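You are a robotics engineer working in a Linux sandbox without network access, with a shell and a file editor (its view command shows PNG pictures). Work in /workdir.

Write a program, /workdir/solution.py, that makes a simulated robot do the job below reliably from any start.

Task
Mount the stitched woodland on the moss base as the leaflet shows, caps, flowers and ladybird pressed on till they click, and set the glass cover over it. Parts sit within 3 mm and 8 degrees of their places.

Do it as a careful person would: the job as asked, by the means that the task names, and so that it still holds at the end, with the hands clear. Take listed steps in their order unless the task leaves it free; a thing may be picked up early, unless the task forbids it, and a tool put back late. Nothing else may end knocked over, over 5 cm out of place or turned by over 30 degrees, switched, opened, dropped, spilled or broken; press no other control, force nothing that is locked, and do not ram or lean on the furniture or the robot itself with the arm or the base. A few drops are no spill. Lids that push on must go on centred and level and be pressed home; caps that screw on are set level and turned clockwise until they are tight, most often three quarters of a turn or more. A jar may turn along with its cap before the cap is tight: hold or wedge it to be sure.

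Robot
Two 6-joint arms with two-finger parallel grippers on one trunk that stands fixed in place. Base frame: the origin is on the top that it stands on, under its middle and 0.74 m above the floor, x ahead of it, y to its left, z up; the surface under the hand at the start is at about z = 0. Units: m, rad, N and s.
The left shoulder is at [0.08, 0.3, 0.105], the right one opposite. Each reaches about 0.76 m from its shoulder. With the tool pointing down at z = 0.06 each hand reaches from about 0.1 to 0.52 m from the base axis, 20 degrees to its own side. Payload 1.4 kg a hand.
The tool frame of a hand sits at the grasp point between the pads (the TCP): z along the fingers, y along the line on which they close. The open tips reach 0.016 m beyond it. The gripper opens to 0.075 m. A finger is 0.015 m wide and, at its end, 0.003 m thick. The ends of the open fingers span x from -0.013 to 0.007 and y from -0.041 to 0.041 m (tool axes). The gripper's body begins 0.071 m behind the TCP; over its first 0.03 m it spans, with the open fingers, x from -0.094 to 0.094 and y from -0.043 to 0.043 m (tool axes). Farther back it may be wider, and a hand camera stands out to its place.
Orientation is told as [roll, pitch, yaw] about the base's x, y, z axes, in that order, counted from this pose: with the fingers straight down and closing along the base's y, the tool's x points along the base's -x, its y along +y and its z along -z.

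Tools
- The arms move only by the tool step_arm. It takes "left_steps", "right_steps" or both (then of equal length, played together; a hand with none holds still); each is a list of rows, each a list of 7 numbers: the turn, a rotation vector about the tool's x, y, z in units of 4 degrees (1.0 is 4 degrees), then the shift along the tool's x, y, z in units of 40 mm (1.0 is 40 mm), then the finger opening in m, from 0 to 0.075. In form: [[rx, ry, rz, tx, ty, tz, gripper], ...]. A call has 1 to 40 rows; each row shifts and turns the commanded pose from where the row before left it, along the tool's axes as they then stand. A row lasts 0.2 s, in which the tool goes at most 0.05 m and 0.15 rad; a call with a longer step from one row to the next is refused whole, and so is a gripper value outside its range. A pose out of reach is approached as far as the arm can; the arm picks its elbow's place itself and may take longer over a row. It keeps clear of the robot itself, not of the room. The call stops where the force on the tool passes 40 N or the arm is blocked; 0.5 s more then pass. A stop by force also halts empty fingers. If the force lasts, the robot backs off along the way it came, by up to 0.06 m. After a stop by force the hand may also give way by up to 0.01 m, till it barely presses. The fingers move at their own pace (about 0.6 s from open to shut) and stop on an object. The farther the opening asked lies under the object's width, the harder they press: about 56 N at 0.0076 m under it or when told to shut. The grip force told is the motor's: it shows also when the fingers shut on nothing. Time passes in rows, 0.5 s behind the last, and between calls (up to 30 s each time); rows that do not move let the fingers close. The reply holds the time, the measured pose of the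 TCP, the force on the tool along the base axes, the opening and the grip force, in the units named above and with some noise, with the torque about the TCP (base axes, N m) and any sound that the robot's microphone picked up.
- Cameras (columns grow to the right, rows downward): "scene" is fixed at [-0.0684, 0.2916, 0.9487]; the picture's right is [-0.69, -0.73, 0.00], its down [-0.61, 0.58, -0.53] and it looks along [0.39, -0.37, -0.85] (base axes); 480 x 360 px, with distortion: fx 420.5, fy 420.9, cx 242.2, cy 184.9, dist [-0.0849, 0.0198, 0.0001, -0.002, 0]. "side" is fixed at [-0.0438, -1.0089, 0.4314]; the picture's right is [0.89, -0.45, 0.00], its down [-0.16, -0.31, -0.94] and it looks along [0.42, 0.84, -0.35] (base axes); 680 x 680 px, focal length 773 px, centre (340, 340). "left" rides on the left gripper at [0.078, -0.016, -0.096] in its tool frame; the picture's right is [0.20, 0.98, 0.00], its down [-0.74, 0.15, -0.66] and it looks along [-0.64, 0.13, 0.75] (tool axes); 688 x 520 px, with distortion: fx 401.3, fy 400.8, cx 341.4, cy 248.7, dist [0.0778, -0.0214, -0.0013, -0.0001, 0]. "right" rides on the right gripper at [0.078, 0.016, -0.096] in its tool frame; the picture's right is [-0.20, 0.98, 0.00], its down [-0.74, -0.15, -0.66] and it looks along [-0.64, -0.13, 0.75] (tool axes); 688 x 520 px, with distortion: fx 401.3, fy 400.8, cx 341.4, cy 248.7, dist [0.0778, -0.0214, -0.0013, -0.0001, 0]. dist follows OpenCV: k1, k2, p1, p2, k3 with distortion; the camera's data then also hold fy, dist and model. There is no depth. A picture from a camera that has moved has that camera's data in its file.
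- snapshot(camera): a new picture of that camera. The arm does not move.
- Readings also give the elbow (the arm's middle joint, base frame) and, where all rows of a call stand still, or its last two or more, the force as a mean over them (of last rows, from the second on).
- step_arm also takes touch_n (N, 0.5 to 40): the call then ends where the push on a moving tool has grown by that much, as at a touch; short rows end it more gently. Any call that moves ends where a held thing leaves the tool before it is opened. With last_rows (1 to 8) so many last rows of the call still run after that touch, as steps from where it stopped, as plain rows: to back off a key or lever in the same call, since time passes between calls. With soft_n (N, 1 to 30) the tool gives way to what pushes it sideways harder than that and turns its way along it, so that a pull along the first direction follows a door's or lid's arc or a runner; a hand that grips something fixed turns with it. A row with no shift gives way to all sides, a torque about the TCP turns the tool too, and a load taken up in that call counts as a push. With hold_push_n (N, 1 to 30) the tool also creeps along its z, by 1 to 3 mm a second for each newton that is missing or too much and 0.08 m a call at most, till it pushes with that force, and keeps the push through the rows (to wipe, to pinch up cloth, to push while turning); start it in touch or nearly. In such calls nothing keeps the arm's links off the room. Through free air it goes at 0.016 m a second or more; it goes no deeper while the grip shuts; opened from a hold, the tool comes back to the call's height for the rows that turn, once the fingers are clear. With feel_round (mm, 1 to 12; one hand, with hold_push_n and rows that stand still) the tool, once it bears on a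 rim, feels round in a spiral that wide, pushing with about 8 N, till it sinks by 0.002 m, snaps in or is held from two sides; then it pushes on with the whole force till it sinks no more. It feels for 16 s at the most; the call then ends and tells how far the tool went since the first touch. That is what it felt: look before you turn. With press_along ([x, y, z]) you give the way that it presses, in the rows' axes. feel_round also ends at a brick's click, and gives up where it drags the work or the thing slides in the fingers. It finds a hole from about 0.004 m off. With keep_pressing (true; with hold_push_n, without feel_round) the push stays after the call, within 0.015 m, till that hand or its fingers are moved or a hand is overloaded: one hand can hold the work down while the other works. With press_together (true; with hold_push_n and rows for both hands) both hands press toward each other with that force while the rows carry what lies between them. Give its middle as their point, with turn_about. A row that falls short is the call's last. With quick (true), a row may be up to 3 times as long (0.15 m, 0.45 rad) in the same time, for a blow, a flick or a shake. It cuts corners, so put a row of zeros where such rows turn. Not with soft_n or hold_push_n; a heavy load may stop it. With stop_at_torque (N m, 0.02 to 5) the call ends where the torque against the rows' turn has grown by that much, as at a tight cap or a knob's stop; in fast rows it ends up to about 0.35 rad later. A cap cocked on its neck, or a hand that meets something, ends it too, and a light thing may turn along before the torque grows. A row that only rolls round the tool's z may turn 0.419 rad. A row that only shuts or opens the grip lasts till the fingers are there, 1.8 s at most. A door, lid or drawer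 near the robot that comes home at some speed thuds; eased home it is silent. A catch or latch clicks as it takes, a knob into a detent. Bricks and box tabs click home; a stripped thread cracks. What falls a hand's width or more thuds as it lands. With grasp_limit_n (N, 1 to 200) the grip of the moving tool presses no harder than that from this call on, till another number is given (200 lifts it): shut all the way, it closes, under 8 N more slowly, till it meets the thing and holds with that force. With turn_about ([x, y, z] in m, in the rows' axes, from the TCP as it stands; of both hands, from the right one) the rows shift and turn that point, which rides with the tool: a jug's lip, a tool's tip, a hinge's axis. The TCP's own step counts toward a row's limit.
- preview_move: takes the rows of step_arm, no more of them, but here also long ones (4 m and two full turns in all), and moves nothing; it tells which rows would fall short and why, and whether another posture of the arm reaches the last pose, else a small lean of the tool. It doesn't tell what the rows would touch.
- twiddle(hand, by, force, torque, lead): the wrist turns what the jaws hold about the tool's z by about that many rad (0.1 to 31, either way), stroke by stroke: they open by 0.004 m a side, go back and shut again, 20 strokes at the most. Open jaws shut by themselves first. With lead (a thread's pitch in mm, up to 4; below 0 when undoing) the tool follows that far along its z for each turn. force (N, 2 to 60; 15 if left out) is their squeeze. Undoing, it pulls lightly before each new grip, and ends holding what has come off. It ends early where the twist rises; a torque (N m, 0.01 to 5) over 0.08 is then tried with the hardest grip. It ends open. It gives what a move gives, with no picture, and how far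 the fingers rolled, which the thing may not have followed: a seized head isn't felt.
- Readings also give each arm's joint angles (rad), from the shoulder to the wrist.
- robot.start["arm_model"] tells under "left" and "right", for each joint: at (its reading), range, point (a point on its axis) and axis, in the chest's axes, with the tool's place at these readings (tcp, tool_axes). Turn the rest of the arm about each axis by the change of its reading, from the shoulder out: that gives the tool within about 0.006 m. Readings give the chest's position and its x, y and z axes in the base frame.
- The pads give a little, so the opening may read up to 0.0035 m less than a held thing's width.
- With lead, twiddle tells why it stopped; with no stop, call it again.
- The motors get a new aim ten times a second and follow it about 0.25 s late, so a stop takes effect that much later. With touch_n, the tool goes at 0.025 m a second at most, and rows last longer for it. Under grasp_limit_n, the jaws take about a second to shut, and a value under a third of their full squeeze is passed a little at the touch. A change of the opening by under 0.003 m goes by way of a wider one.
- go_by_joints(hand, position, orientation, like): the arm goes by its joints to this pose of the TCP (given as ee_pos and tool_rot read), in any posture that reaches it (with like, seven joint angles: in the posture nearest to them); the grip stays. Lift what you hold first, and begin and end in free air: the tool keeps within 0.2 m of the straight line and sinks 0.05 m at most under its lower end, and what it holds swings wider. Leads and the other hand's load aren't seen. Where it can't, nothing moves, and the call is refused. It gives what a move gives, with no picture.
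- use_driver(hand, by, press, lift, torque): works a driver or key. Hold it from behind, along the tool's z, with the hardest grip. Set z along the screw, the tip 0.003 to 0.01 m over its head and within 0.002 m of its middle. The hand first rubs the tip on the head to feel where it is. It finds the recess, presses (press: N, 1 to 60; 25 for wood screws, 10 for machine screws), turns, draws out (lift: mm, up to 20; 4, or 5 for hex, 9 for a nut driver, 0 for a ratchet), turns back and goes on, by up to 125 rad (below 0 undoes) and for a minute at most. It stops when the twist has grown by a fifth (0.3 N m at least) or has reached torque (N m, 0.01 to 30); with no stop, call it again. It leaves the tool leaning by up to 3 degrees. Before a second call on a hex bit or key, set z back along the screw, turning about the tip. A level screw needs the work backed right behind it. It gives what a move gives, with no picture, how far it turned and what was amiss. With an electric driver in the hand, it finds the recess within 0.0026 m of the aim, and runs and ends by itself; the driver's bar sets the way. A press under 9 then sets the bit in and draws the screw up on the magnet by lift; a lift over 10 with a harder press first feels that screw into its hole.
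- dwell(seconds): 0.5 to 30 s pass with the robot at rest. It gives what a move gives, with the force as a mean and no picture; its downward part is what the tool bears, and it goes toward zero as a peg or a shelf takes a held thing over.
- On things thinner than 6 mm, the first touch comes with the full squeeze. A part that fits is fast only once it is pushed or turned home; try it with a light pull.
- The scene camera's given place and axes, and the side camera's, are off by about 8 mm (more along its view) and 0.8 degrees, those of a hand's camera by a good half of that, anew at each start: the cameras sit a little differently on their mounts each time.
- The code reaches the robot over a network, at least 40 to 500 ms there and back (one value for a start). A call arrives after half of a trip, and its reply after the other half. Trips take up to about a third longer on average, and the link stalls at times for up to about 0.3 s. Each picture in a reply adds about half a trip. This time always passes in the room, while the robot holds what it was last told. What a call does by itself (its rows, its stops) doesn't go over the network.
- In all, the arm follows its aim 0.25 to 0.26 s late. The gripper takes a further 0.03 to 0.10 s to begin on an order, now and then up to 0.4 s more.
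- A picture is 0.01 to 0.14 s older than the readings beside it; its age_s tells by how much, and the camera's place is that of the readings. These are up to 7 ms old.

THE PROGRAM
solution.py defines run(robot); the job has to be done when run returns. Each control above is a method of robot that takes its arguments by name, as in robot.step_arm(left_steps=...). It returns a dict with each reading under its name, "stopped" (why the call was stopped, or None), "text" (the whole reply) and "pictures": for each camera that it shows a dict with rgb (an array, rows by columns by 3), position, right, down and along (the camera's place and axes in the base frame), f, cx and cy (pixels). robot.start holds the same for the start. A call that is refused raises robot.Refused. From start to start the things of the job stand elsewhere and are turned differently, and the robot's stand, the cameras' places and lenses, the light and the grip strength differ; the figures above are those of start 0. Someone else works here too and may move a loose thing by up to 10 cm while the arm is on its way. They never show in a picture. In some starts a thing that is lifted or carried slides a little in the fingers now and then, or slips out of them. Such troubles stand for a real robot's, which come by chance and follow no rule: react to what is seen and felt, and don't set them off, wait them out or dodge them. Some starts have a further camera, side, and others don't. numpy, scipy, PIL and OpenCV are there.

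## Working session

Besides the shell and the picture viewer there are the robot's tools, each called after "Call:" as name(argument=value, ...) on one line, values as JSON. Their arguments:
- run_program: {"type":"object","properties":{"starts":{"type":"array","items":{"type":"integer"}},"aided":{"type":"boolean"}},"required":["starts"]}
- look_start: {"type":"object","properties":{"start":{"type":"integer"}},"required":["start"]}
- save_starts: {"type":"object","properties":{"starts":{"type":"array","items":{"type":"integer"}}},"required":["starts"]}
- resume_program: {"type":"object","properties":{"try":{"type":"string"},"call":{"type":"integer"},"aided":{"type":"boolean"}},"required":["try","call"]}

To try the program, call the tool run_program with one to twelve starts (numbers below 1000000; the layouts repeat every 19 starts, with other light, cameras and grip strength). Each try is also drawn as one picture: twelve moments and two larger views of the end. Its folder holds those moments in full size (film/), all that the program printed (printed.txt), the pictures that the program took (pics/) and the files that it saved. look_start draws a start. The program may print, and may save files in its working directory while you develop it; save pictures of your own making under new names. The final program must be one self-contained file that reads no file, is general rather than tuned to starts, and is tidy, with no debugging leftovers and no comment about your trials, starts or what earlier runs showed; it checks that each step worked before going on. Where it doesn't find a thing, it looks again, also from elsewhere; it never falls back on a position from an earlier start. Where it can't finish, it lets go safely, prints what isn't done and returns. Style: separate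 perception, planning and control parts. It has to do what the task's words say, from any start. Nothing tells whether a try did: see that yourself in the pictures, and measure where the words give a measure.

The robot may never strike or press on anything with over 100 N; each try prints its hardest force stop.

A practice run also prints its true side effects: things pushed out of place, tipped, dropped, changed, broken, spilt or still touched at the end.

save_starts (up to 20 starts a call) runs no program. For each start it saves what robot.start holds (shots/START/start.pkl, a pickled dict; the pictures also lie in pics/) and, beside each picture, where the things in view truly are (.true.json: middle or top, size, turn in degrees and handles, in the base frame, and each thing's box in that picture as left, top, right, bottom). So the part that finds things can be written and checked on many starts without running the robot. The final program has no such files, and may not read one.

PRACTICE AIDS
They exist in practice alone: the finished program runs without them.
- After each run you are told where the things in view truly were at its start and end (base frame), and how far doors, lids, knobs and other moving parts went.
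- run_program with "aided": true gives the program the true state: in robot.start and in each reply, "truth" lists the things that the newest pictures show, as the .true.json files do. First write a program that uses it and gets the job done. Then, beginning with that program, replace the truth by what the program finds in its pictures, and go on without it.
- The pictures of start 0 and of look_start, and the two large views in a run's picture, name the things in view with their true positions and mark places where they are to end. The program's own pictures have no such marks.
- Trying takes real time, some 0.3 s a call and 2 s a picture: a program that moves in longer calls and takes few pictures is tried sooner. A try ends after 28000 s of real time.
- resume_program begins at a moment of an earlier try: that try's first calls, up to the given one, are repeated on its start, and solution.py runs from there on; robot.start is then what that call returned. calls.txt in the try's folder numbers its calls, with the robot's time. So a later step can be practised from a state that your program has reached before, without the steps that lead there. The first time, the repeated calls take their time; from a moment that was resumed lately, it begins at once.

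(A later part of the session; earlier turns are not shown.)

```bash
cd /workdir; ls; wc src/*.py; ls runs | tail -15
```

```text
CC.pkl
FREE.pkl
PP.pkl
S.npy
__pycache__
build.py
cache
cal1.pkl
cal1.py
cal2.py
cal3.py
cal4.py
cal5.py
cal6.py
calm.py
cc.py
cl.py
close.py
dev0.py
devrun.py
dry.py
expA.py
fake.py
fr.py
frozen1
frozen2
frozen3
frozen4
frozen5
jumps.py
kin.py
lib0.py
mont.py
mv.py
nn
ov.py
pics
pk.py
pk2.py
plot.py
rl.py
runs
sb.py
shots
sol.py
solution.py
src
src_r16
src_r19
src_r22
start0
sub.py
surv.py
sv.py
sv2.py
t1.py
t10.py
t11.py
t12.py
t13.py
t2.py
t3.py
t4.py
t5.py
t6.py
t7.py
t8.py
t9.py
t_aim.py
t_aim2.py
t_aim3.py
t_aim4.py
t_aim5.py
t_aim6.py
t_aim7.py
t_aim8.py
t_b.py
t_bias.py
t_bias2.py
t_bm.py
t_cal.py
t_cf.py
t_cs.py
t_ctr.py
t_cv.py
t_fh.py
t_fh2.py
t_find.py
t_free.py
t_fz.py
t_g.py
t_g2.py
t_grips.py
t_h.py
t_hit.py
t_ho.py
t_hold.py
t_hz.py
t_in.py
t_inf.py
t_l0.py
t_l1.py
t_lb.py
t_map.py
t_meet.py
t_mm.py
t_moss.py
t_mv.py
t_mv2.py
t_own.py
t_pa.py
t_ph.py
t_pl.py
t_push.py
t_q.py
t_rev.py
t_route.py
t_sb.py
t_seg.py
t_sk.py
t_sk2.py
t_slide.py
t_st.py
t_sv.py
t_sv2.py
t_sv3.py
t_td.py
t_terms.py
t_tip.py
t_w.py
t_z.py
tl.sh
tmp
topmap.py
traces.py
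truth.py
ts.py
tt.py
tv.sh
v
vis0.py
vw.py
wrapper.py
    21     96    709 src/00_head.py
   121    435   3360 src/10_geometry.py
   194   1312   9153 src/20_arm_model.py
   274   1359  11331 src/30_kit.py
   167    858   7360 src/35_scene.py
    78    392   3632 src/38_segmenter.py
   130    709   5974 src/40_views.py
   213   1157  10319 src/45_calibration.py
   307   2079  16248 src/50_parts.py
   172   1062   8321 src/52_surroundings.py
   201   1115   9682 src/60_paths.py
   407   2673  21541 src/62_grips.py
   272   1550  13622 src/70_arm.py
   249   1261  11663 src/75_watching.py
   364   1837  17259 src/80_skills.py
   159    691   7281 src/90_job.py
  1445   1458 145651 src/99_weights.py
  4774  20044 303106 total
022_start51
022_start52
022_start54
023_start65
023_start66
023_start67
023_start68
023_start69
023_start70
023_start71
023_start72
023_start73
023_start74
023_start75
023_start76
```

```bash
cd /workdir; cat src/80_skills.py
```

```text
# =============================================================================================
# Control: handling the parts
# =============================================================================================

LIGHT_PUSH, FIRM_PUSH = 13, 23       # N

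# Where a part is offered to its seat in successive tries: towards the camera, and across.
OFFERS = MM * np.array([[0, 0], [0, 0], [-1.8, 0], [1.8, 0], [0, 1.8], [0, -1.8], [-3.6, 0],
                        [3.6, 0]])
BESIDE = MM * np.array([0, 5])


class Handler:
    """Picks parts up, passes them on and puts them down."""

    def __init__(self, scene, arms, watcher, rng):
        self.scene, self.arms, self.watcher, self.rng = scene, arms, watcher, rng

    def give_up_grip(self, arm, part, grip, tool, reason):
        with suppress(Trouble):
            arm.glide(tool @ grip.retreat)
        raise Lost(f"the {arm.name} hand {reason} the {part.name}", part)

    def move_in(self, arm, part, grip, tool, depth=0.0):
        """Moves the open fingers round the part, and then that far down to feel for the ground."""
        way = [tool @ grip.retreat @ shift(4 * MM * Z), tool]
        with suppress(Trouble):
            arm.glide(*way, *[shift(-Z * depth) @ tool] * bool(depth))
        miss = apply(arm.hand.tool - tool, PADS)
        if norm(np.r_[miss[:2], max(miss[2], -miss[2] - depth)]) > 0.012:
            self.give_up_grip(arm, part, grip, tool, "came against something by")

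    def reach_round(self, arm, part, grip, tool):
        """Moves the open fingers round a resting part; returns the tool pose at which to shut.

        Beside a low part the tips feel for the ground, which tells the part's height best.
        """
        tips = finger_corners(arm.fingers)
        ground = apply(part.pose, part.shape.corners)[:, 2].min()
        over = apply(tool, tips)[:, 2].min() - ground
        if over > 8 * MM or self.scene.is_engaged(part):
            self.move_in(arm, part, grip, tool)
            return tool
        self.move_in(arm, part, grip, tool, over + 7 * MM)
        higher = apply(arm.hand.tool, tips)[:, 2].min() + 0.5 * MM - ground
        if higher > 7 * MM:
            self.give_up_grip(arm, part, grip, tool, "came down on something by")
        part.pose, tool = shift(Z * higher) @ [part.pose, tool]
        return self.line_up(arm, part, grip, tool)

    def line_up(self, arm, part, grip, tool):
        """The tool pose at which to shut, corrected by a look at the part between the fingers."""
        arm.settle(tool, PADS, 2 * MM)
        view = arm.look()
        seen = fit_pose(part.shape, [view], part.pose, NEARLY_KNOWN, reaches=(12, 8, 4, 2, 2))
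        if agreement(part.shape, [view], seen) > 0.45:
            pads = apply(inverse(part.pose) @ tool, PADS)
            tool, part.pose = shift(apply(seen - part.pose, pads) * [1, 1, 0]) @ tool, seen
        elif is_absent(part.shape, [view], part.pose):
            self.give_up_grip(arm, part, grip, tool, "has lost sight of")
        return tool

    def close_on(self, arm, part, grip, tool, rise=0.0):
        """Shuts the fingers at the tool pose and checks what they hold."""
        hand = arm.hand
        arm.settle(tool, PADS, 1.4 * MM)
        x, _, z = apply(inverse(hand.tool) @ shift(-Z * rise) @ tool, PADS) - PADS
        with suppress(Trouble):                      # the jolt may count as a stop by force
            arm.set_fingers(0)
        if not -4.2 * MM < hand.opening - grip.width < 5 * MM:
            arm.set_fingers(max(grip.width, hand.opening) + 0.012)
            self.give_up_grip(arm, part, grip, tool, "did not get hold of")
        hand.load, hand.grip, hand.certainty, arm.clicked = part, grip, 0.0, part.clicked
        hand.hold = shift([x, 0, z]) @ inverse(grip.pose)

    def let_go(self, arm, opening):
        """Opens the fingers and draws them back from the part."""
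        hand, part = arm.hand, arm.hand.load
        arm.relax()
        arm.set_fingers(opening)
        part.pose, hand.load = hand.tool @ hand.hold, None
        with suppress(Trouble):
            arm.glide(hand.tool @ hand.grip.retreat, pace=8 * MM)

    def pick(self, arm, part, grip, reach):
        """Takes hold of the part and lifts it, unless it is already partly in its seat."""
        hand, cover = arm.hand, self.scene.part("cover")
        before = part.pose
        if not cover.mounted and cover.pose is not None \
                and norm(reach.tool[:2, 3] - cover.pose[:2, 3]) < COVER_RADIUS + 0.15:
            self.watcher.check_on(cover)
        self.arms.ready_fingers(arm, reach.opening)
        self.arms.go(arm, hand.kinematics.motors(reach.tool @ grip.retreat))
        if part is not cover:
            self.watcher.confirm(part, arm.look(), CLOSE_AT_HAND)
        tool = self.reach_round(arm, part, grip, part.pose @ inverse(before) @ reach.tool)
        self.close_on(arm, part, grip, tool, reach.rise)
        if part is cover or not self.scene.is_engaged(part):
            arm.glide(shift(part.shape.lift) @ hand.tool, pace=8 * MM)
            part.pose = hand.tool @ hand.hold
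            if part is not cover:
                self.watcher.measure_load(hand, [arm.look()])

    def reach_for(self, hand, pose):
        """How the hand can leave its load, as it holds it, at the pose."""
        reach = plan_reaches(self.scene, hand, hand.load, pose, [present_grip(hand)])[0]
        if reach.tool is None:
            raise NoWay(f"no room for the {hand.name} hand to put the {hand.load.name} down")
        return reach

    def carry_over(self, arm, reach):
        hand = arm.hand
        self.arms.go(arm, hand.kinematics.motors(shift(hand.load.shape.lift) @ reach.tool))

    def lower(self, arm, reach):
        """Leaves the load on the table, and looks how it has come to lie."""
        hand, part = arm.hand, arm.hand.load
        self.carry_over(arm, reach)
        arm.glide(shift(6 * MM * Z) @ reach.tool, shift(-4 * MM * Z) @ reach.tool)
        self.let_go(arm, reach.opening)
        part.pose = shift(-Z * apply(part.pose, part.shape.corners)[:, 2].min()) @ part.pose
        if part.shape.kind == "cover":
            self.watcher.check_on(part)
        else:
            self.watcher.confirm(part, arm.look())

    def set_down(self, arm, spot):
        self.lower(arm, self.reach_for(arm.hand, spot))

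    def put_away(self, arm):
        """Sets the load down wherever, and in whichever way, that can be done."""
        hand, part = arm.hand, arm.hand.load
        for rest in np.roll(part.shape.rests, -part.shape.has_peg, 0):
            for spot in free_spots(self.scene, part, rest, [hand], self.rng)[:15]:
                with suppress(NoWay):
                    return self.set_down(arm, spot)
        self.lower(arm, plan_release(self.scene, hand, self.rng))
        raise Lost(f"the {part.name} had to be left to topple", part)

    def slide(self, part, push):
        """Pushes the part over the table, with the finger tips just touching that."""
        arm = self.arms.of[push.hand]
        way, before = (push.end - push.start)[:3, 3], part.middle
        self.arms.ready_fingers(arm, push.opening)
        self.arms.go(arm, push.hand.kinematics.motors(shift(PUSH_LIFT) @ push.start))
        self.watcher.confirm(part, arm.look(), CLOSE_AT_HAND)
        start, end = shift(part.middle - before) @ [push.start, push.end]
        arm.glide(shift(-9 * MM * Z) @ start)
        rise = (push.hand.tool - start)[2, 3] + MM
        arm.glide(shift(Z * rise) @ start, shift(Z * rise) @ end)
        part.pose = push.spot
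        with suppress(Trouble):
            arm.glide(shift(-0.012 * unit(way)) @ push.hand.tool,
                      shift(PUSH_LIFT - 0.012 * unit(way)) @ end)
        self.watcher.seek_again(part)

    def hand_over(self, giver, grips):
        taker, part = giver.partner, giver.hand.load
        for grip in grips:
            meeting = plan_meeting(self.scene, giver.hand, giver.hand.hold @ grip.pose, self.rng)
            if meeting is not None:
                break
        else:
            raise Trouble(f"the hands cannot meet at the {part.name}")
        self.arms.go(giver, meeting)
        self.arms.ready_fingers(taker, grip.width + 0.016)
        planned = giver.hand.tool @ giver.hand.hold @ grip.pose
        self.arms.travel(taker, taker.hand.kinematics.motors(planned @ grip.retreat))
        view = taker.look()
        self.watcher.measure_load(giver.hand, [giver.look(), view])
        if norm(turn_vector(inverse(planned) @ part.pose @ grip.pose)) > 10 * DEG:
            raise Trouble(f"the {part.name} has swung round in the {giver.name} hand")
        view.doubt = 0.1
        tool = fit_pose(part.shape, [view], part.pose, OFFERED) @ grip.pose
        giver.hand.certainty = 0.0                   # the taker may brush against the part
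        self.move_in(taker, part, grip, tool)
        self.close_on(taker, part, grip, tool)
        self.let_go(giver, giver.hand.opening + 9 * MM)
        self.watcher.measure_load(taker.hand, [taker.look(), giver.look()])


class Fitter:
    """Puts the part that a hand holds in its seat."""

    def __init__(self, scene, arms, watcher, handler):
        self.scene, self.arms, self.watcher, self.handler = scene, arms, watcher, handler

    def tool_for(self, hand, height):
        """The tool pose that puts the load upright at the height over its seat."""
        goal = hand.load.shape.nearest_alike(self.scene.seat(hand.load), hand.tool @ hand.hold)
        return goal @ shift(Z * height) @ inverse(hand.hold)

    def offset(self, hand):
        """Where the load's foot is in the frame of its seat."""
        return (inverse(self.scene.seat(hand.load)) @ hand.tool @ hand.hold)[:3, 3]

    def observe(self, arm):
        """A view in which the base and the arm's load are measured anew."""
        if arm.hand.load.shape.kind == "cover":
            view = self.watcher.watch_base(arm.partner)
            self.watcher.measure_cover(arm.hand, view)
        else:
            view = self.watcher.watch_base(arm)
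            self.watcher.measure_load(arm.hand, [view])
        return view

    def offer_up(self, arm, offer, hover, depth):
        """Lines the load up over the mouth of its seat, and dips it that deep into the mouth.

        Returns the view by which it went.
        """
        hand, entry = arm.hand, arm.hand.load.shape.entry
        for _ in range(4):
            view = self.observe(arm)
            foot, across = hand.hold[:3, 3], hand.tool[:3, 1]
            slope = arm.dip_slope(foot) / arm.dip_slope(foot)[2]
            tool = (shift(hover * slope + offer @ [np.cross(Z, across), across])
                    @ self.tool_for(hand, entry))
            swing = norm(turn_vector(inverse(tool) @ hand.tool))
            if swing > 10 * DEG:
                raise Trouble(f"the {hand.load.name} has turned against its seat")
            if swing < 3 * DEG and norm(apply(tool - hand.tool, foot)) < 5 * MM:
                break
            arm.glide(tool)
        arm.settle(tool, foot, 0.45 * MM, np.eye(3) - 0.9 * np.outer(slope, Z))
        arm.dip(foot, self.offset(hand)[2] - entry + depth)
        return view

    def correct_by_touch(self, hand, view):
        """Corrects the hold along the line of sight, given that the load rests on its seat's rim.

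        Returns by how much.
        """
        load = hand.tool @ hand.hold
        sight = unit(load[:3, 3] - view.eye)
        too_high = np.clip(self.offset(hand)[2] - hand.load.shape.entry, -0.01, 0.01)
        hand.hold = inverse(hand.tool) @ shift(sight * too_high / max(-sight[2], 0.8)) @ load
        return abs(too_high)

    def touch_down(self, arm):
        """Rests the load beside the mouth of its seat, to feel how far it is from the camera."""
        for _ in range(3):
            self.offer_up(arm, BESIDE, 6 * MM, 12 * MM)
            arm.relax()
            correction = self.correct_by_touch(arm.hand, self.watcher.glance_at_base(arm))
            arm.dip(arm.hand.hold[:3, 3], -6 * MM)
            if correction < 4.5 * MM:
                return True
        return False

    def is_stuck(self, arm):
        """Tries with a light pull whether the load is caught in its seat; lifts it a bit if not."""
        arm.relax()
        height = self.offset(arm.hand)[2]
        arm.dip(arm.hand.hold[:3, 3], -6 * MM)
        return self.offset(arm.hand)[2] < height + 2 * MM

    def has_entered(self, arm):
        """Whether the load has clicked, or its peg is well down in the socket."""
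        if arm.hand.load.shape.snaps_on:
            return arm.clicked
        arm.relax()
        self.watcher.glance_at_base(arm)
        return self.offset(arm.hand)[2] < 0.55 * PEG_LENGTH

    def press_home(self, arm, rounds):
        arm.press(FIRM_PUSH, rounds)
        return self.has_entered(arm)

    def try_seat(self, arm, offer):
        """Offers the load to its seat once and presses it home if it enters; True if it did."""
        snaps_on, arm.clicked = arm.hand.load.shape.snaps_on, False
        self.offer_up(arm, offer, 4 * MM, 9 * MM)
        arm.press(LIGHT_PUSH, 2)
        if snaps_on and (arm.clicked or self.press_home(arm, 1)):
            return True
        if self.has_entered(arm):
            arm.press(FIRM_PUSH, 1)
            return True
        return self.is_stuck(arm) and self.press_home(arm, 3)

    def insert(self, arm):
        """Tries until the load is home; False if it does not get there."""
        if arm.hand.load.shape.snaps_on and self.try_seat(arm, OFFERS[0]):
            return True
        hold = arm.hand.hold
        if self.touch_down(arm):
            return any(self.try_seat(arm, offer) for offer in OFFERS)
        arm.hand.hold = hold
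        return False

    def withdraw_load(self, arm):
        """Lifts the load clear of its seat; if it is caught there, presses it home instead."""
        hand, part = arm.hand, arm.hand.load
        if not hand.bears_weight and self.offset(hand)[2] < part.shape.entry \
                and self.is_stuck(arm) and self.press_home(arm, 3):
            self.release(arm, hand.opening + 9 * MM)
        else:
            arm.glide(shift(part.shape.lift - Z * self.offset(hand)[2]) @ hand.tool)
            part.pose = hand.tool @ hand.hold

    def mount(self, arm):
        hand, part = arm.hand, arm.hand.load
        if self.scene.is_engaged(part):
            return self.withdraw_load(arm)
        reach = self.handler.reach_for(hand, self.scene.seat(part))
        self.handler.carry_over(arm, reach)
        if not self.insert(arm):
            arm.glide(self.tool_for(hand, part.shape.lift[2]))
            raise Slipped(f"the {part.name} did not go home")
        self.release(arm, reach.opening)

    def release(self, arm, opening):
        """Lets go of a part in its seat, and looks whether it sits."""
        part = arm.hand.load
        self.handler.let_go(arm, opening)
        part.pose = part.shape.nearest_alike(self.scene.seat(part), part.pose)
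        part.clicked = part.shape.snaps_on and arm.clicked
        part.mounted = self.scene.is_seated(part)
        if part.shape.kind == "cover":
            self.arms.withdraw()
            self.watcher.check_cover(part)
        else:
            self.watcher.check_seated(part, self.watcher.glance_at_base(arm))

    def post(self, observer):
        """Sends an arm to where it sees the base and the space over it."""
        lines, middle = [], self.scene.base[:3, 3]
        self.arms.ready_fingers(observer, 0)
        for elevation in (0.75, 0.9, 0.6, 0.9):
            if self.arms.aim_camera(observer, middle + [0 * Z, 0.08 * Z],
                                    liking_for(elevation, lines), (0.3, 0.7), self.scene.parts, 0.06):
                view = observer.look()
                if locate_base(view, self.scene.base, self.watcher.moss) is not None:
                    return
                lines.append(view.eye - middle)
        raise BaseMoved("the moss base does not show under the cover")

    def try_cover(self, arm, offer):
        """Lowers the cover onto the base once; True if its rim went round the moss."""
        hand, shape = arm.hand, arm.hand.load.shape
        view = self.offer_up(arm, offer, 6 * MM, 4 * MM)
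        arm.glide(self.tool_for(hand, 7 * MM), self.tool_for(hand, 0), pace=3 * MM,
                  force=-Z * shape.weight)
        if self.offset(hand)[2] < shape.entry / 2:
            return True
        self.correct_by_touch(hand, view)
        arm.glide(shift(0.012 * Z) @ hand.tool)
        return False

    def set_cover(self, arm):
        """Lowers the cover over the woodland in stages, watched by the other hand's camera."""
        hand, cover = arm.hand, arm.hand.load
        reach = self.handler.reach_for(hand, self.scene.seat(cover))
        self.handler.carry_over(arm, reach)
        self.post(arm.partner)
        for height in (0.135, 0.08, 0.03):
            self.observe(arm)
            arm.glide(self.tool_for(hand, self.offset(hand)[2]), self.tool_for(hand, height))
        if not any(self.try_cover(arm, offer) for offer in OFFERS):
            raise Slipped("the cover did not go down round the moss")
        self.release(arm, reach.opening)
```

```bash
cd /workdir; cat src/70_arm.py src/75_watching.py
```

```text
# =============================================================================================
# Control: moving the arms
# =============================================================================================

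ROW_UNITS = np.repeat([4 * DEG, 0.04], 3)
ROW_GRAIN = np.repeat([0.01 * DEG, 0.1 * MM], 3)     # the robot rounds each row to this


def step_between(a, b):
    """The turn and the shift, along its own axes, that take pose a to pose b."""
    step = inverse(a) @ b
    return np.r_[turn_vector(step), step[:3, 3]]


class Arm:
    """Moves one arm and keeps its Hand in the scene up to date.

    The joints are soft and have friction: each trails its aim by a dead band that grows with
    its load, and presses in proportion to how far the aim lies beyond that.
    """

    STIFFNESS = np.array([80, 80, 80, 10, 10, 10])               # N m per rad
    DEAD_BAND = MM * np.array([5.2, 3.8, 4, 7.5, 9.5, 10])
    LOAD_BAND = MM * np.array([0, 1.9, 2.1, 7, 15, 0])           # per N m
    DROOP = MM * np.array([0, 0.3, 0.5, 1, 7, 0])                # per N m
    GEAR_PLAY = MM * np.array([2.3, 0.8, 0.5, 0.6, 0.8, 1.3])
    JERK = MM * np.array([3, 4, 4, 1.5, 1.5])                    # the least a joint moves surely

    def __init__(self, robot, hand):
        self.robot, self.hand, self.name, self.side = robot, hand, hand.name, hand.side
        self.motors, self.slack = self.read_motors(robot.start), np.zeros(6)
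        self.fingers = float(np.clip(robot.start[f"{self.name}_width"], 0, FULL_OPENING))
        self.clicked, self.partner = False, None
        self.lose_aim()
        self.note(robot.start)

    def read_motors(self, reply):
        roll, pitch, yaw = reply[f"{self.name}_tool_rot"]
        return backward(self.side, shift(reply[f"{self.name}_ee_pos"])
                        @ turn_z(yaw) @ turn_y(pitch) @ turn_x(roll) @ TOOL_DOWN)

    def lose_aim(self):
        self.aim, self.aim_known = self.motors, False

    def note(self, reply):
        before, self.motors = self.motors, self.read_motors(reply)
        moved = abs(self.motors - before)
        self.slack = np.clip(self.slack + np.sign(self.trail) * moved * (moved > 2.5 * MM),
                             -self.GEAR_PLAY, self.GEAR_PLAY)
        self.hand.q, self.hand.opening = self.motors - self.slack, reply[f"{self.name}_width"]
        self.clicked |= any(sound in str(reply.get("heard")) for sound in ("snap", "click"))

    @property
    def trail(self):
        return self.aim - self.motors

    def lengths(self, aims):
        """How far the tool goes from each aim to the next, counting its turn."""
        tools = forward(self.side, aims)
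        steps = np.array(list(map(step_between, tools, tools[1:])))
        return np.maximum(norm(steps[:, :3], axis=1) / 3, norm(steps[:, 3:], axis=1))

    def send(self, aims):
        """Plays joint aims, one a row.  Raises Trouble if the robot stops or falls short."""
        aims = np.vstack([self.aim, np.clip(aims, JOINT_LOW, JOINT_HIGH)])
        aims = np.vstack([np.linspace(a, b, 2 + int(length / 0.045))[1:]
                          for a, b, length in zip(aims, aims[1:], self.lengths(aims))])
        for first in range(0, len(aims), 40):
            command, rows = forward(self.side, self.aim), []
            for tool in forward(self.side, aims[first:first + 40]):
                step = np.rint(step_between(command, tool) / ROW_GRAIN) * ROW_GRAIN
                command = command @ shift(step[3:]) @ turn(step[:3])
                rows.append([*(step / ROW_UNITS).tolist(), self.fingers])
            try:
                reply = self.robot.step_arm(**{f"{self.name}_steps": rows})
            except self.robot.Refused as refusal:
                raise Trouble(str(refusal)) from refusal
            self.aim = backward(self.side, command)
            self.note(reply)
            if reply["stopped"] or f"{self.name} hand out of reach" in reply["text"]:
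                self.lose_aim()
                if reply["stopped"]:
                    self.partner.note(reply)
                    self.partner.lose_aim()
                raise Trouble(reply["stopped"] or f"the {self.name} hand fell short of its aim")

    def fix_aim(self):
        """Gives the arm an absolute aim where it stands, as rows only ever change the aim."""
        q, side = np.clip(self.motors, JOINT_LOW + 0.02, JOINT_HIGH - 0.02), self.side
        r = forward(side, q) @ TOOL_DOWN
        angles = [np.arctan2(r[2, 1], r[2, 2]), -np.arcsin(r[2, 0]), np.arctan2(r[1, 0], r[0, 0])]
        position, angles = r[:3, 3].round(3).tolist(), np.round(angles, 3).tolist()
        like = np.array([-side * q[0], q[1], 0, q[2], q[3], side * q[4] + np.pi / 2, -side * q[5]])
        with suppress(self.robot.Refused):
            reply = self.robot.go_by_joints(hand=self.name, position=position, orientation=angles,
                                            like=like.tolist())
            self.aim = self.read_motors({f"{self.name}_ee_pos": position,
                                         f"{self.name}_tool_rot": angles})
            self.aim_known = not reply["stopped"]
            self.note(reply)

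    def strain(self, q, force):
        """How far the aim must lie beyond the joint angles for the pads to push with the force."""
        return force @ self.hand.kinematics.jacobian(q, PADS) / self.STIFFNESS

    def lead(self, q, way):
        """How far the aim must lead the joints at q for each to go its way, from -1 to 1."""
        burden = self.strain(q, -Z * self.hand.load.shape.weight) if self.hand.load else 0
        torques = gravity_torques(q)
        band = self.DEAD_BAND + self.LOAD_BAND * abs(torques + burden * self.STIFFNESS)
        return way * band - self.DROOP * torques - burden

    def ramp(self, start, end, pace):
        """Joint aims from start to end, eased, no row being longer than the pace (m)."""
        count = 2 + int(12 * self.lengths(np.linspace(start, end, 13)).max() / pace)
        speeds = np.r_[1, [2] * (count - 2), 1, 0.3]
        return list(start + (end - start) * (np.cumsum(speeds) / speeds.sum())[:, None])

    def follow(self, corners):
        """Goes by way of the joint angles, and comes to rest at the last."""
        aims = [self.aim] + [b + self.lead(b, np.clip((b - a) / 0.01, -0.9, 0.9))
                             for a, b in zip([self.motors, *corners], corners)]
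        pace = 0.04 if self.hand.load is None else 0.028
        self.send([aim for a, b in zip(aims, aims[1:]) for aim in self.ramp(a, b, pace)]
                  + 2 * aims[-1:])

    def glide(self, *tools, pace=6 * MM, force=0 * Z):
        """Moves the tool straight to each pose; at the last it may push with the force (N)."""
        poses = [self.hand.tool]
        for tool in tools:
            start = poses[-1]
            swing, way = np.split(step_between(start, tool), 2)
            count = 2 + int(max(norm(way), norm(swing) / 6) / pace)
            poses += [start @ shift(way * share) @ turn(swing * share)
                      for share in np.linspace(0, 1, count + 1)[1:]]
        path = self.hand.kinematics.motors(np.array(poses))
        if np.isnan(path).any() or joint_room(path[-1]) < -0.06:
            raise Trouble(f"out of the {self.name} hand's reach")
        ways = np.clip(np.diff(path, axis=0) * count / (2 * MM), -1, 1)
        aims = [self.motors + self.lead(self.motors, 0.8 * ways[0])]
        aims += [q + self.lead(q, way) + self.GEAR_PLAY * way for q, way in zip(path[1:], ways)]
        rising = np.linspace(0, 1, 2 + int(norm(force) / 5))[1:, None]
        self.send([*aims, *(aims[-1] + self.strain(path[-1], force) * rising)])
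        if norm(apply(self.hand.tool - poses[-1], PADS)) > 0.025:
            self.follow(path[:1])
            raise Trouble(f"the {self.name} arm came against something")

    def trim(self, move, rows):
        """Moves some joints a little, while the others stay stuck by their friction."""
        way = np.sign(move)
        taut = way * np.clip(way * self.trail, *(way * self.lead(self.motors, way * [[0.9], [1.6]])))
        start = self.motors + np.where(way, taut, (self.trail + self.lead(self.motors, 0)) / 2)
        self.send([*np.linspace(start, start + move, rows), start + move])

    def settle(self, tool, point, tolerance, weights=np.eye(3)):
        """Trims the arm until a point that rides with the tool is where the pose puts it.

        The miss is weighted by the matrix.  Each try uses the few joints that promise the most.
        """
        for _ in range(6):
            miss = weights @ apply(tool - self.hand.tool, point)
            if norm(miss) < tolerance:
                return
            slopes, choices = weights @ self.hand.kinematics.jacobian(self.hand.q, point), []
            for used in itertools.product((0, 1), repeat=5):
                some = slopes[:, :5] * used
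                move = np.linalg.solve(some.T @ some + 0.03 ** 2 * np.eye(5), some.T @ miss)
                left = np.r_[miss - some @ move, 0.03 * move, norm(some, axis=0) * self.JERK]
                choices.append((norm(left), np.r_[move, 0]))
            self.trim(min(choices[1:], key=lambda choice: choice[0])[1], 3)
            tolerance *= 1.1

    def dip_slope(self, point):
        """How a point that rides with the tool moves when the shoulder alone turns."""
        return self.hand.kinematics.jacobian(self.hand.q, point)[:, 1]

    def dip(self, point, depth):
        """Lowers the point by the shoulder alone, which is the arm's most exact movement."""
        self.trim(np.eye(6)[1] * depth / -self.dip_slope(point)[2], 2 + int(abs(depth) / (2.5 * MM)))

    def press(self, force, rounds):
        """Presses down with the force (N), while the wrist wiggles round so that nothing jams."""
        strain = self.strain(self.hand.q, -Z * force)
        way = np.clip(strain / (4 * MM), -1, 1) * [0, 1, 1, 0, 0, 0]
        goal = self.motors + strain + self.lead(self.motors, way)
        share = np.linspace(0, 1, 6 * rounds + 2)[1:, None]
        aims = self.aim + (goal - self.aim) * np.minimum(1.3 * share, 1)
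        circle = np.sin(2 * np.pi * rounds * share + [np.pi / 2, 0]) * [0.045, 0.037]
        aims[:, 3:5] += circle * np.minimum(2 * np.sin(np.pi * share), 1)
        with suppress(Trouble):                      # a stop by force only ends the pressing
            self.send(aims)

    def relax(self):
        """Takes the tension out of the arm, so that it stays put when it lets go."""
        with suppress(Trouble):                      # a stop by force does so too
            self.send(np.linspace(self.aim, self.motors, 4)[1:])

    def set_fingers(self, opening):
        opening = float(np.clip(opening, 0, FULL_OPENING))
        if opening != self.fingers:
            self.fingers = opening
            self.send([self.aim])

    def look(self):
        picture = self.robot.snapshot(camera=self.name)["pictures"][self.name]
        view = View(self.name, picture, self.hand.opening, self.hand.balance)
        self.motors = view.q
        self.hand.q = view.q = view.q - self.slack
        view.pose = self.hand.tool @ self.hand.kinematics.mount
        return view


class Arms:
    """Both arms, which make way for each other."""

    def __init__(self, robot, scene, rng):
        self.scene, self.rng = scene, rng
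        self.of = {hand: Arm(robot, hand) for hand in scene.hands.values()}
        for arm in self:
            arm.partner = self.of[scene.other(arm.hand)]

    def __iter__(self):
        return iter(self.of.values())

    def travel(self, arm, goal):
        """Goes to the joint angles by a free way."""
        if not joint_room(goal) > 0:
            raise Trouble(f"out of the {arm.name} hand's reach")
        space = Space(self.scene, arm.hand)
        if not arm.aim_known and space.clearance(arm.hand.q[None])[0] > 5 * MM:
            arm.fix_aim()
        arm.follow(plan_path(space, goal, self.rng))

    def park(self, arm, posture=PARKED):
        self.travel(arm, mirrored(arm.side, posture))

    def ready_fingers(self, arm, opening):
        """Sets the opening of an empty hand, after parking it if they might touch something."""
        balls = np.vstack([hand_balls(arm.side, width)[:2 * len(FINGER_BALLS)]
                           for width in np.linspace(arm.fingers, opening, 8)])
        if Space(self.scene, arm.hand).gaps(placed(arm.hand.tool, balls)).min() < 4 * MM:
            self.park(arm)
        arm.set_fingers(opening)

    def withdraw(self):
        for arm in self:
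            with suppress(Trouble):
                self.park(arm)

    def go(self, arm, goal):
        """Travels, first sending the other arm aside if it is in the way."""
        other, balls = arm.partner, arm.hand.balls(goal)
        for gap, posture in ((0.1, PARKED), (0.05, ASIDE)):
            if not ball_gaps(balls, other.hand.balls(other.hand.q)).min() < gap:
                with suppress(NoWay):
                    return self.travel(arm, goal)
            self.park(other, posture)
        return self.travel(arm, goal)

    def aim_camera(self, arm, targets, liking, distances, ignore=(), berth=0.03):
        """Brings the camera to where it sees the target points; False if it cannot.

        It stays the berth away from the other arm.
        """
        space = Space(self.scene, arm.hand, berth=berth)
        for q in itertools.islice(plan_looks(space, targets, liking, self.rng, distances, ignore), 3):
            with suppress(NoWay):
                self.travel(arm, q)
                return True
        return False


# =============================================================================================
# Control: looking for things with the hands' cameras
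# =============================================================================================

# Postures of the left arm, high over everything, in which its camera covers the table.
SURVEY = np.array([(swivel, *rest) for swivels, rest in (
    ((0.75, 1.5), (-0.12, 1.44, 1.45, 0, 0)),
    ((1.35, 0.6, -0.15, -0.9), (0.03, 1.28, 1.45, -0.7, -1.65)),
    ((0, -0.75), (-0.12, 1.44, 1.45, 0, 0)),
    ((-1.3, -0.55, 0.2, 0.95), (-0.08, 1.45, 1.42, 0.85, 1.7))) for swivel in swivels])


def liking_for(elevation, others):
    """Rates lines of sight: short, near the elevation, and across the other ones."""
    def liking(lines):
        alike = abs(unit(lines) @ unit(np.reshape(others, (-1, 3))).T) ** 3
        return (-4 * norm(lines, axis=1) - 1.5 * abs(np.arcsin(unit(lines)[:, 2]) - elevation)
                - alike.max(1, initial=0) - 0.2 * alike.sum(1))
    return liking


class Watcher:
    """Keeps the scene true to what the cameras see."""

    def __init__(self, scene, arms):
        self.scene, self.arms = scene, arms
        self.moss = None

    def survey(self):
        """Calibrates the arms and finds everything."""
        scene, views, tips = self.scene, [], []
        scene.set_clutter(unknown_clutter())
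        for arm in self.arms:
            arm.follow([arm.aim - [0, 0.5, 0.05, 0, 0, 0]])
            tips.append(arm.look())
            self.arms.park(arm)
            tips.append(arm.look())
        for arm in self.arms:
            arm.set_fingers(0)
            own = list(self.sweep(arm))
            arm.hand.balance = colour_balance([view.rgb for view in own])
            for view in own:
                view.balance = arm.hand.balance
            views += own
        self.calibrate(views, tips)
        scene.set_clutter(map_clutter(views))
        self.seek_loose_things(views)
        scene.set_clutter(map_clutter(views))

    def sweep(self, arm):
        for q in mirrored(arm.side, SURVEY):
            self.arms.go(arm, q)
            yield arm.look()

    def calibrate(self, views, tips):
        """Looks at the empty base from many sides and fits the errors of both arms."""
        near = guess_place(views, BASE, BASE_HEIGHT, BASE_RADIUS)
        if near is None:
            raise Trouble("the moss base is not in sight")
        calibration = Calibration()
        for view in views:
            calibration.add(view, near)
        for arm in self.arms:
            arm.set_fingers(FULL_OPENING)
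            lines = []
            while len(lines) < (6 if calibration.sightings(arm.name) >= 5 else 12) and \
                    self.arms.aim_camera(arm, near[None], liking_for(0.9, lines), (0.2, 0.6)):
                views.append(arm.look())
                tips.append(views[-1])
                calibration.add(views[-1], near)
                lines.append(views[-1].eye - near)
            arm.set_fingers(0)
            self.arms.park(arm)
        if not all(map(calibration.sightings, SIDES)):
            raise Trouble("the sockets of the moss base are not in sight")
        calibration.finish(tips)
        self.scene.base, self.moss = calibration.base, learn_moss(calibration)
        for arm in self.arms:
            arm.hand.kinematics = calibration.arms[arm.name]
        for view in views:
            view.shed()

    def look_at(self, point, views, parts, distances=(0.2, 0.6)):
        """A new view of the point, from another side than the views; None if there is none.

        The parts are those that are looked for, and so do not count as being in the way.
        """
        lines = [view.eye - point for view in views if view.material_at(view.project(point)) != ROBOT]
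        for arm in sorted(self.arms, key=lambda arm: norm(point - swivel_point(arm.side))):
            if arm.hand.load is None and self.arms.aim_camera(
                    arm, point[None] + 0.02 * Z, liking_for(1.0, lines), distances, parts):
                return arm.look()
        return None

    def seek(self, parts, views, near=None, patience=14):
        """Looks about until the parts are found and seen from sides that differ enough."""
        scene, tried = self.scene, []
        scene.sought = parts
        while True:
            for part in parts:
                part.pose = None
            hints = find_parts(scene, parts, views, 0.52 - 0.015 * len(tried)) if views else []
            parts = [part for part in parts
                     if part.pose is None or not is_well_seen(part, views)]
            if not parts or len(tried) >= patience:
                break
            hints += [part.middle for part in parts if part.pose is not None]
            for _ in range(1 if hints else 2):
                tried.append(next_place(scene, views, hints, tried, near))
                view = self.look_at(tried[-1], views, parts)
                views += [view.shed()] if view else []
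        scene.sought = []

    def seek_loose_things(self, views):
        scene = self.scene
        scene.holder = find_holder(views)
        self.seek([part for part in scene.parts if not part.mounted and part not in scene.loads()],
                  views)

    def seek_again(self, part):
        """Looks for a lost part round where it last was; once that has failed, all over the table."""
        if part.pose is not None:
            self.seek([part], [], part.middle * [1, 1, 0])
        else:
            self.seek_loose_things([view.shed() for arm in self.arms if arm.hand.load is None
                                    for view in self.sweep(arm)])
        part.mounted = self.scene.is_seated(part)

    def confirm(self, part, view, doubt=NEARLY_KNOWN):
        """Refits a resting part in a new view."""
        shape = self.scene.exposed(part.shape, part.pose)
        seen = fit_pose(shape, [view], part.pose, doubt)
        if agreement(shape, [view], seen) < 0.35 or is_reversed(shape, [view], seen):
            raise Lost(f"the {part.name} is not where it was", part)
        part.pose = seen

    def check_on(self, part):
        """Goes to see whether a resting part is still there."""
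        view = self.look_at(part.pose[:3, 3], [], [part], (0.25, 0.6))
        if view:
            self.confirm(part, view)

    def shows_seated(self, part, view):
        """Whether the view shows the part sitting in its place; if so, it is refitted there."""
        shape, view.doubt = part.shape.without_foot, 0.3
        is_cover = part.shape.kind == "cover"
        doubt = ON_PLINTH if is_cover else IN_SEAT
        seat = part.shape.nearest_alike(self.scene.seat(part), part.pose)
        seen = fit_pose(shape, [view], seat, doubt, seat, (4, 2, 1.5))
        shows = (agreement(shape, [view], seen) > 0.45
                 or (part.clicked or is_cover) and not is_absent(shape, [view], seat))
        if not (shows and self.scene.is_seated(replace(part, pose=seen))):
            return False
        part.pose = fit_pose(shape, [view], seat, doubt * [1, 1, 0.05, 1, 1, 1], seat, (3, 1.5))
        return True

    def check_seated(self, part, view, more_looks=2):
        """Makes sure that a part that has been let go sits in its place."""
        views, part.mounted = [view], True
        while not self.shows_seated(part, views[-1]):
            views.append(len(views) <= more_looks and self.look_at(part.pose[:3, 3], views, [part]))
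            if not views[-1]:
                part.mounted = False
                raise Lost(f"the {part.name} does not sit in its place", part)
            self.track_base(views[-1], self.scene.base)

    def inspect(self, parts):
        """Looks whether the mounted parts are all still there, and seeks those that are not."""
        views = []
        for _ in range(3):
            view = parts and self.look_at(np.mean([part.pose[:3, 3] for part in parts], 0), views,
                                          parts, (0.28, 0.6))
            if view and self.track_base(view, self.scene.base):
                views.append(view)
                parts = [part for part in parts if not self.shows_seated(replace(part), view)]
        gone = [part for part in parts
                if views and is_absent(part.shape.without_foot, views, part.pose)]
        for part in gone:
            part.mounted = False
        for part in gone:
            self.seek_again(part)
        return all(part.mounted for part in gone)

    def check_cover(self, cover):
        """Makes sure, from two sides, that the cover's knob stands over the middle of the base."""
        lines, targets = [], apply(self.scene.seat(cover), [0 * Z, cover.shape.height * Z])
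        for arm in self.arms:
            if self.arms.aim_camera(arm, targets, liking_for(0.8, lines), (0.3, 0.6),
                                    self.scene.parts):
                view = self.watch_base(arm)
                lines.append(view.eye - targets[0])
                if view.material_at(view.project(targets[1] - 0.012 * Z)) != ROBOT:
                    self.check_seated(cover, view, more_looks=0)

    def seek_base(self):
        """Finds the base anew, after it has been moved."""
        scene, views, near = self.scene, [], self.scene.base[:3, 3]
        for _ in range(6):
            view = self.look_at(near, views, scene.parts, (0.3, 0.6))
            if view:
                views.append(view)
                place = guess_place(views, BASE, BASE_HEIGHT, BASE_RADIUS)
                near = near if place is None else place
                if self.track_base(view, scene.base) or self.track_base(view, shift(near)):
                    return
        raise BaseMoved("the moss base is not in sight")

    def track_base(self, view, guess):
        """Brings the base's pose up to date; False if the view does not show it near the guess."""
        pose = locate_base(view, guess, self.moss)
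        if pose is not None:
            self.scene.move_base(pose)
        return pose is not None

    def glance_at_base(self, arm):
        view = arm.look()
        self.track_base(view, self.scene.base)
        return view

    def watch_base(self, arm):
        """A view of the base, which has to be about where it was."""
        view = self.glance_at_base(arm)
        if not may_show_base(view, self.scene.base):
            raise BaseMoved("the moss base is not where it was")
        return view

    def measure_load(self, hand, views):
        """Refits how the load lies in the hand, unless the views show it too poorly for that."""
        part, believed = hand.load, hand.tool @ hand.hold
        for view in views:
            view.doubt = 8.0 if len(views) > 1 and view.hand != hand.name else 0.1
        pose, score = fit_held(hand, views)
        needed = min(0.75 * hand.certainty, agreement(part.shape, views, believed) + 0.2)
        if score > max(needed, 0.2):
            hand.hold, hand.certainty = inverse(hand.tool) @ pose, score
        elif is_absent(part.shape, views, believed):
            raise Slipped(f"the {part.name} has slipped in the {hand.name} hand")
        part.pose = hand.tool @ hand.hold

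    def measure_cover(self, hand, view):
        """Refits, in a view from the other hand, how the cover hangs in this one."""
        cover = hand.load
        pose = fit_pose(cover.shape, [view], hand.tool @ hand.hold, HANGING,
                        reaches=(16, 12, 8, 4, 2, 2))
        if agreement(cover.shape, [view], pose) < 0.2:
            raise Slipped("the cover does not hang as it should")
        cover.pose, hand.hold = pose, inverse(hand.tool) @ pose
```

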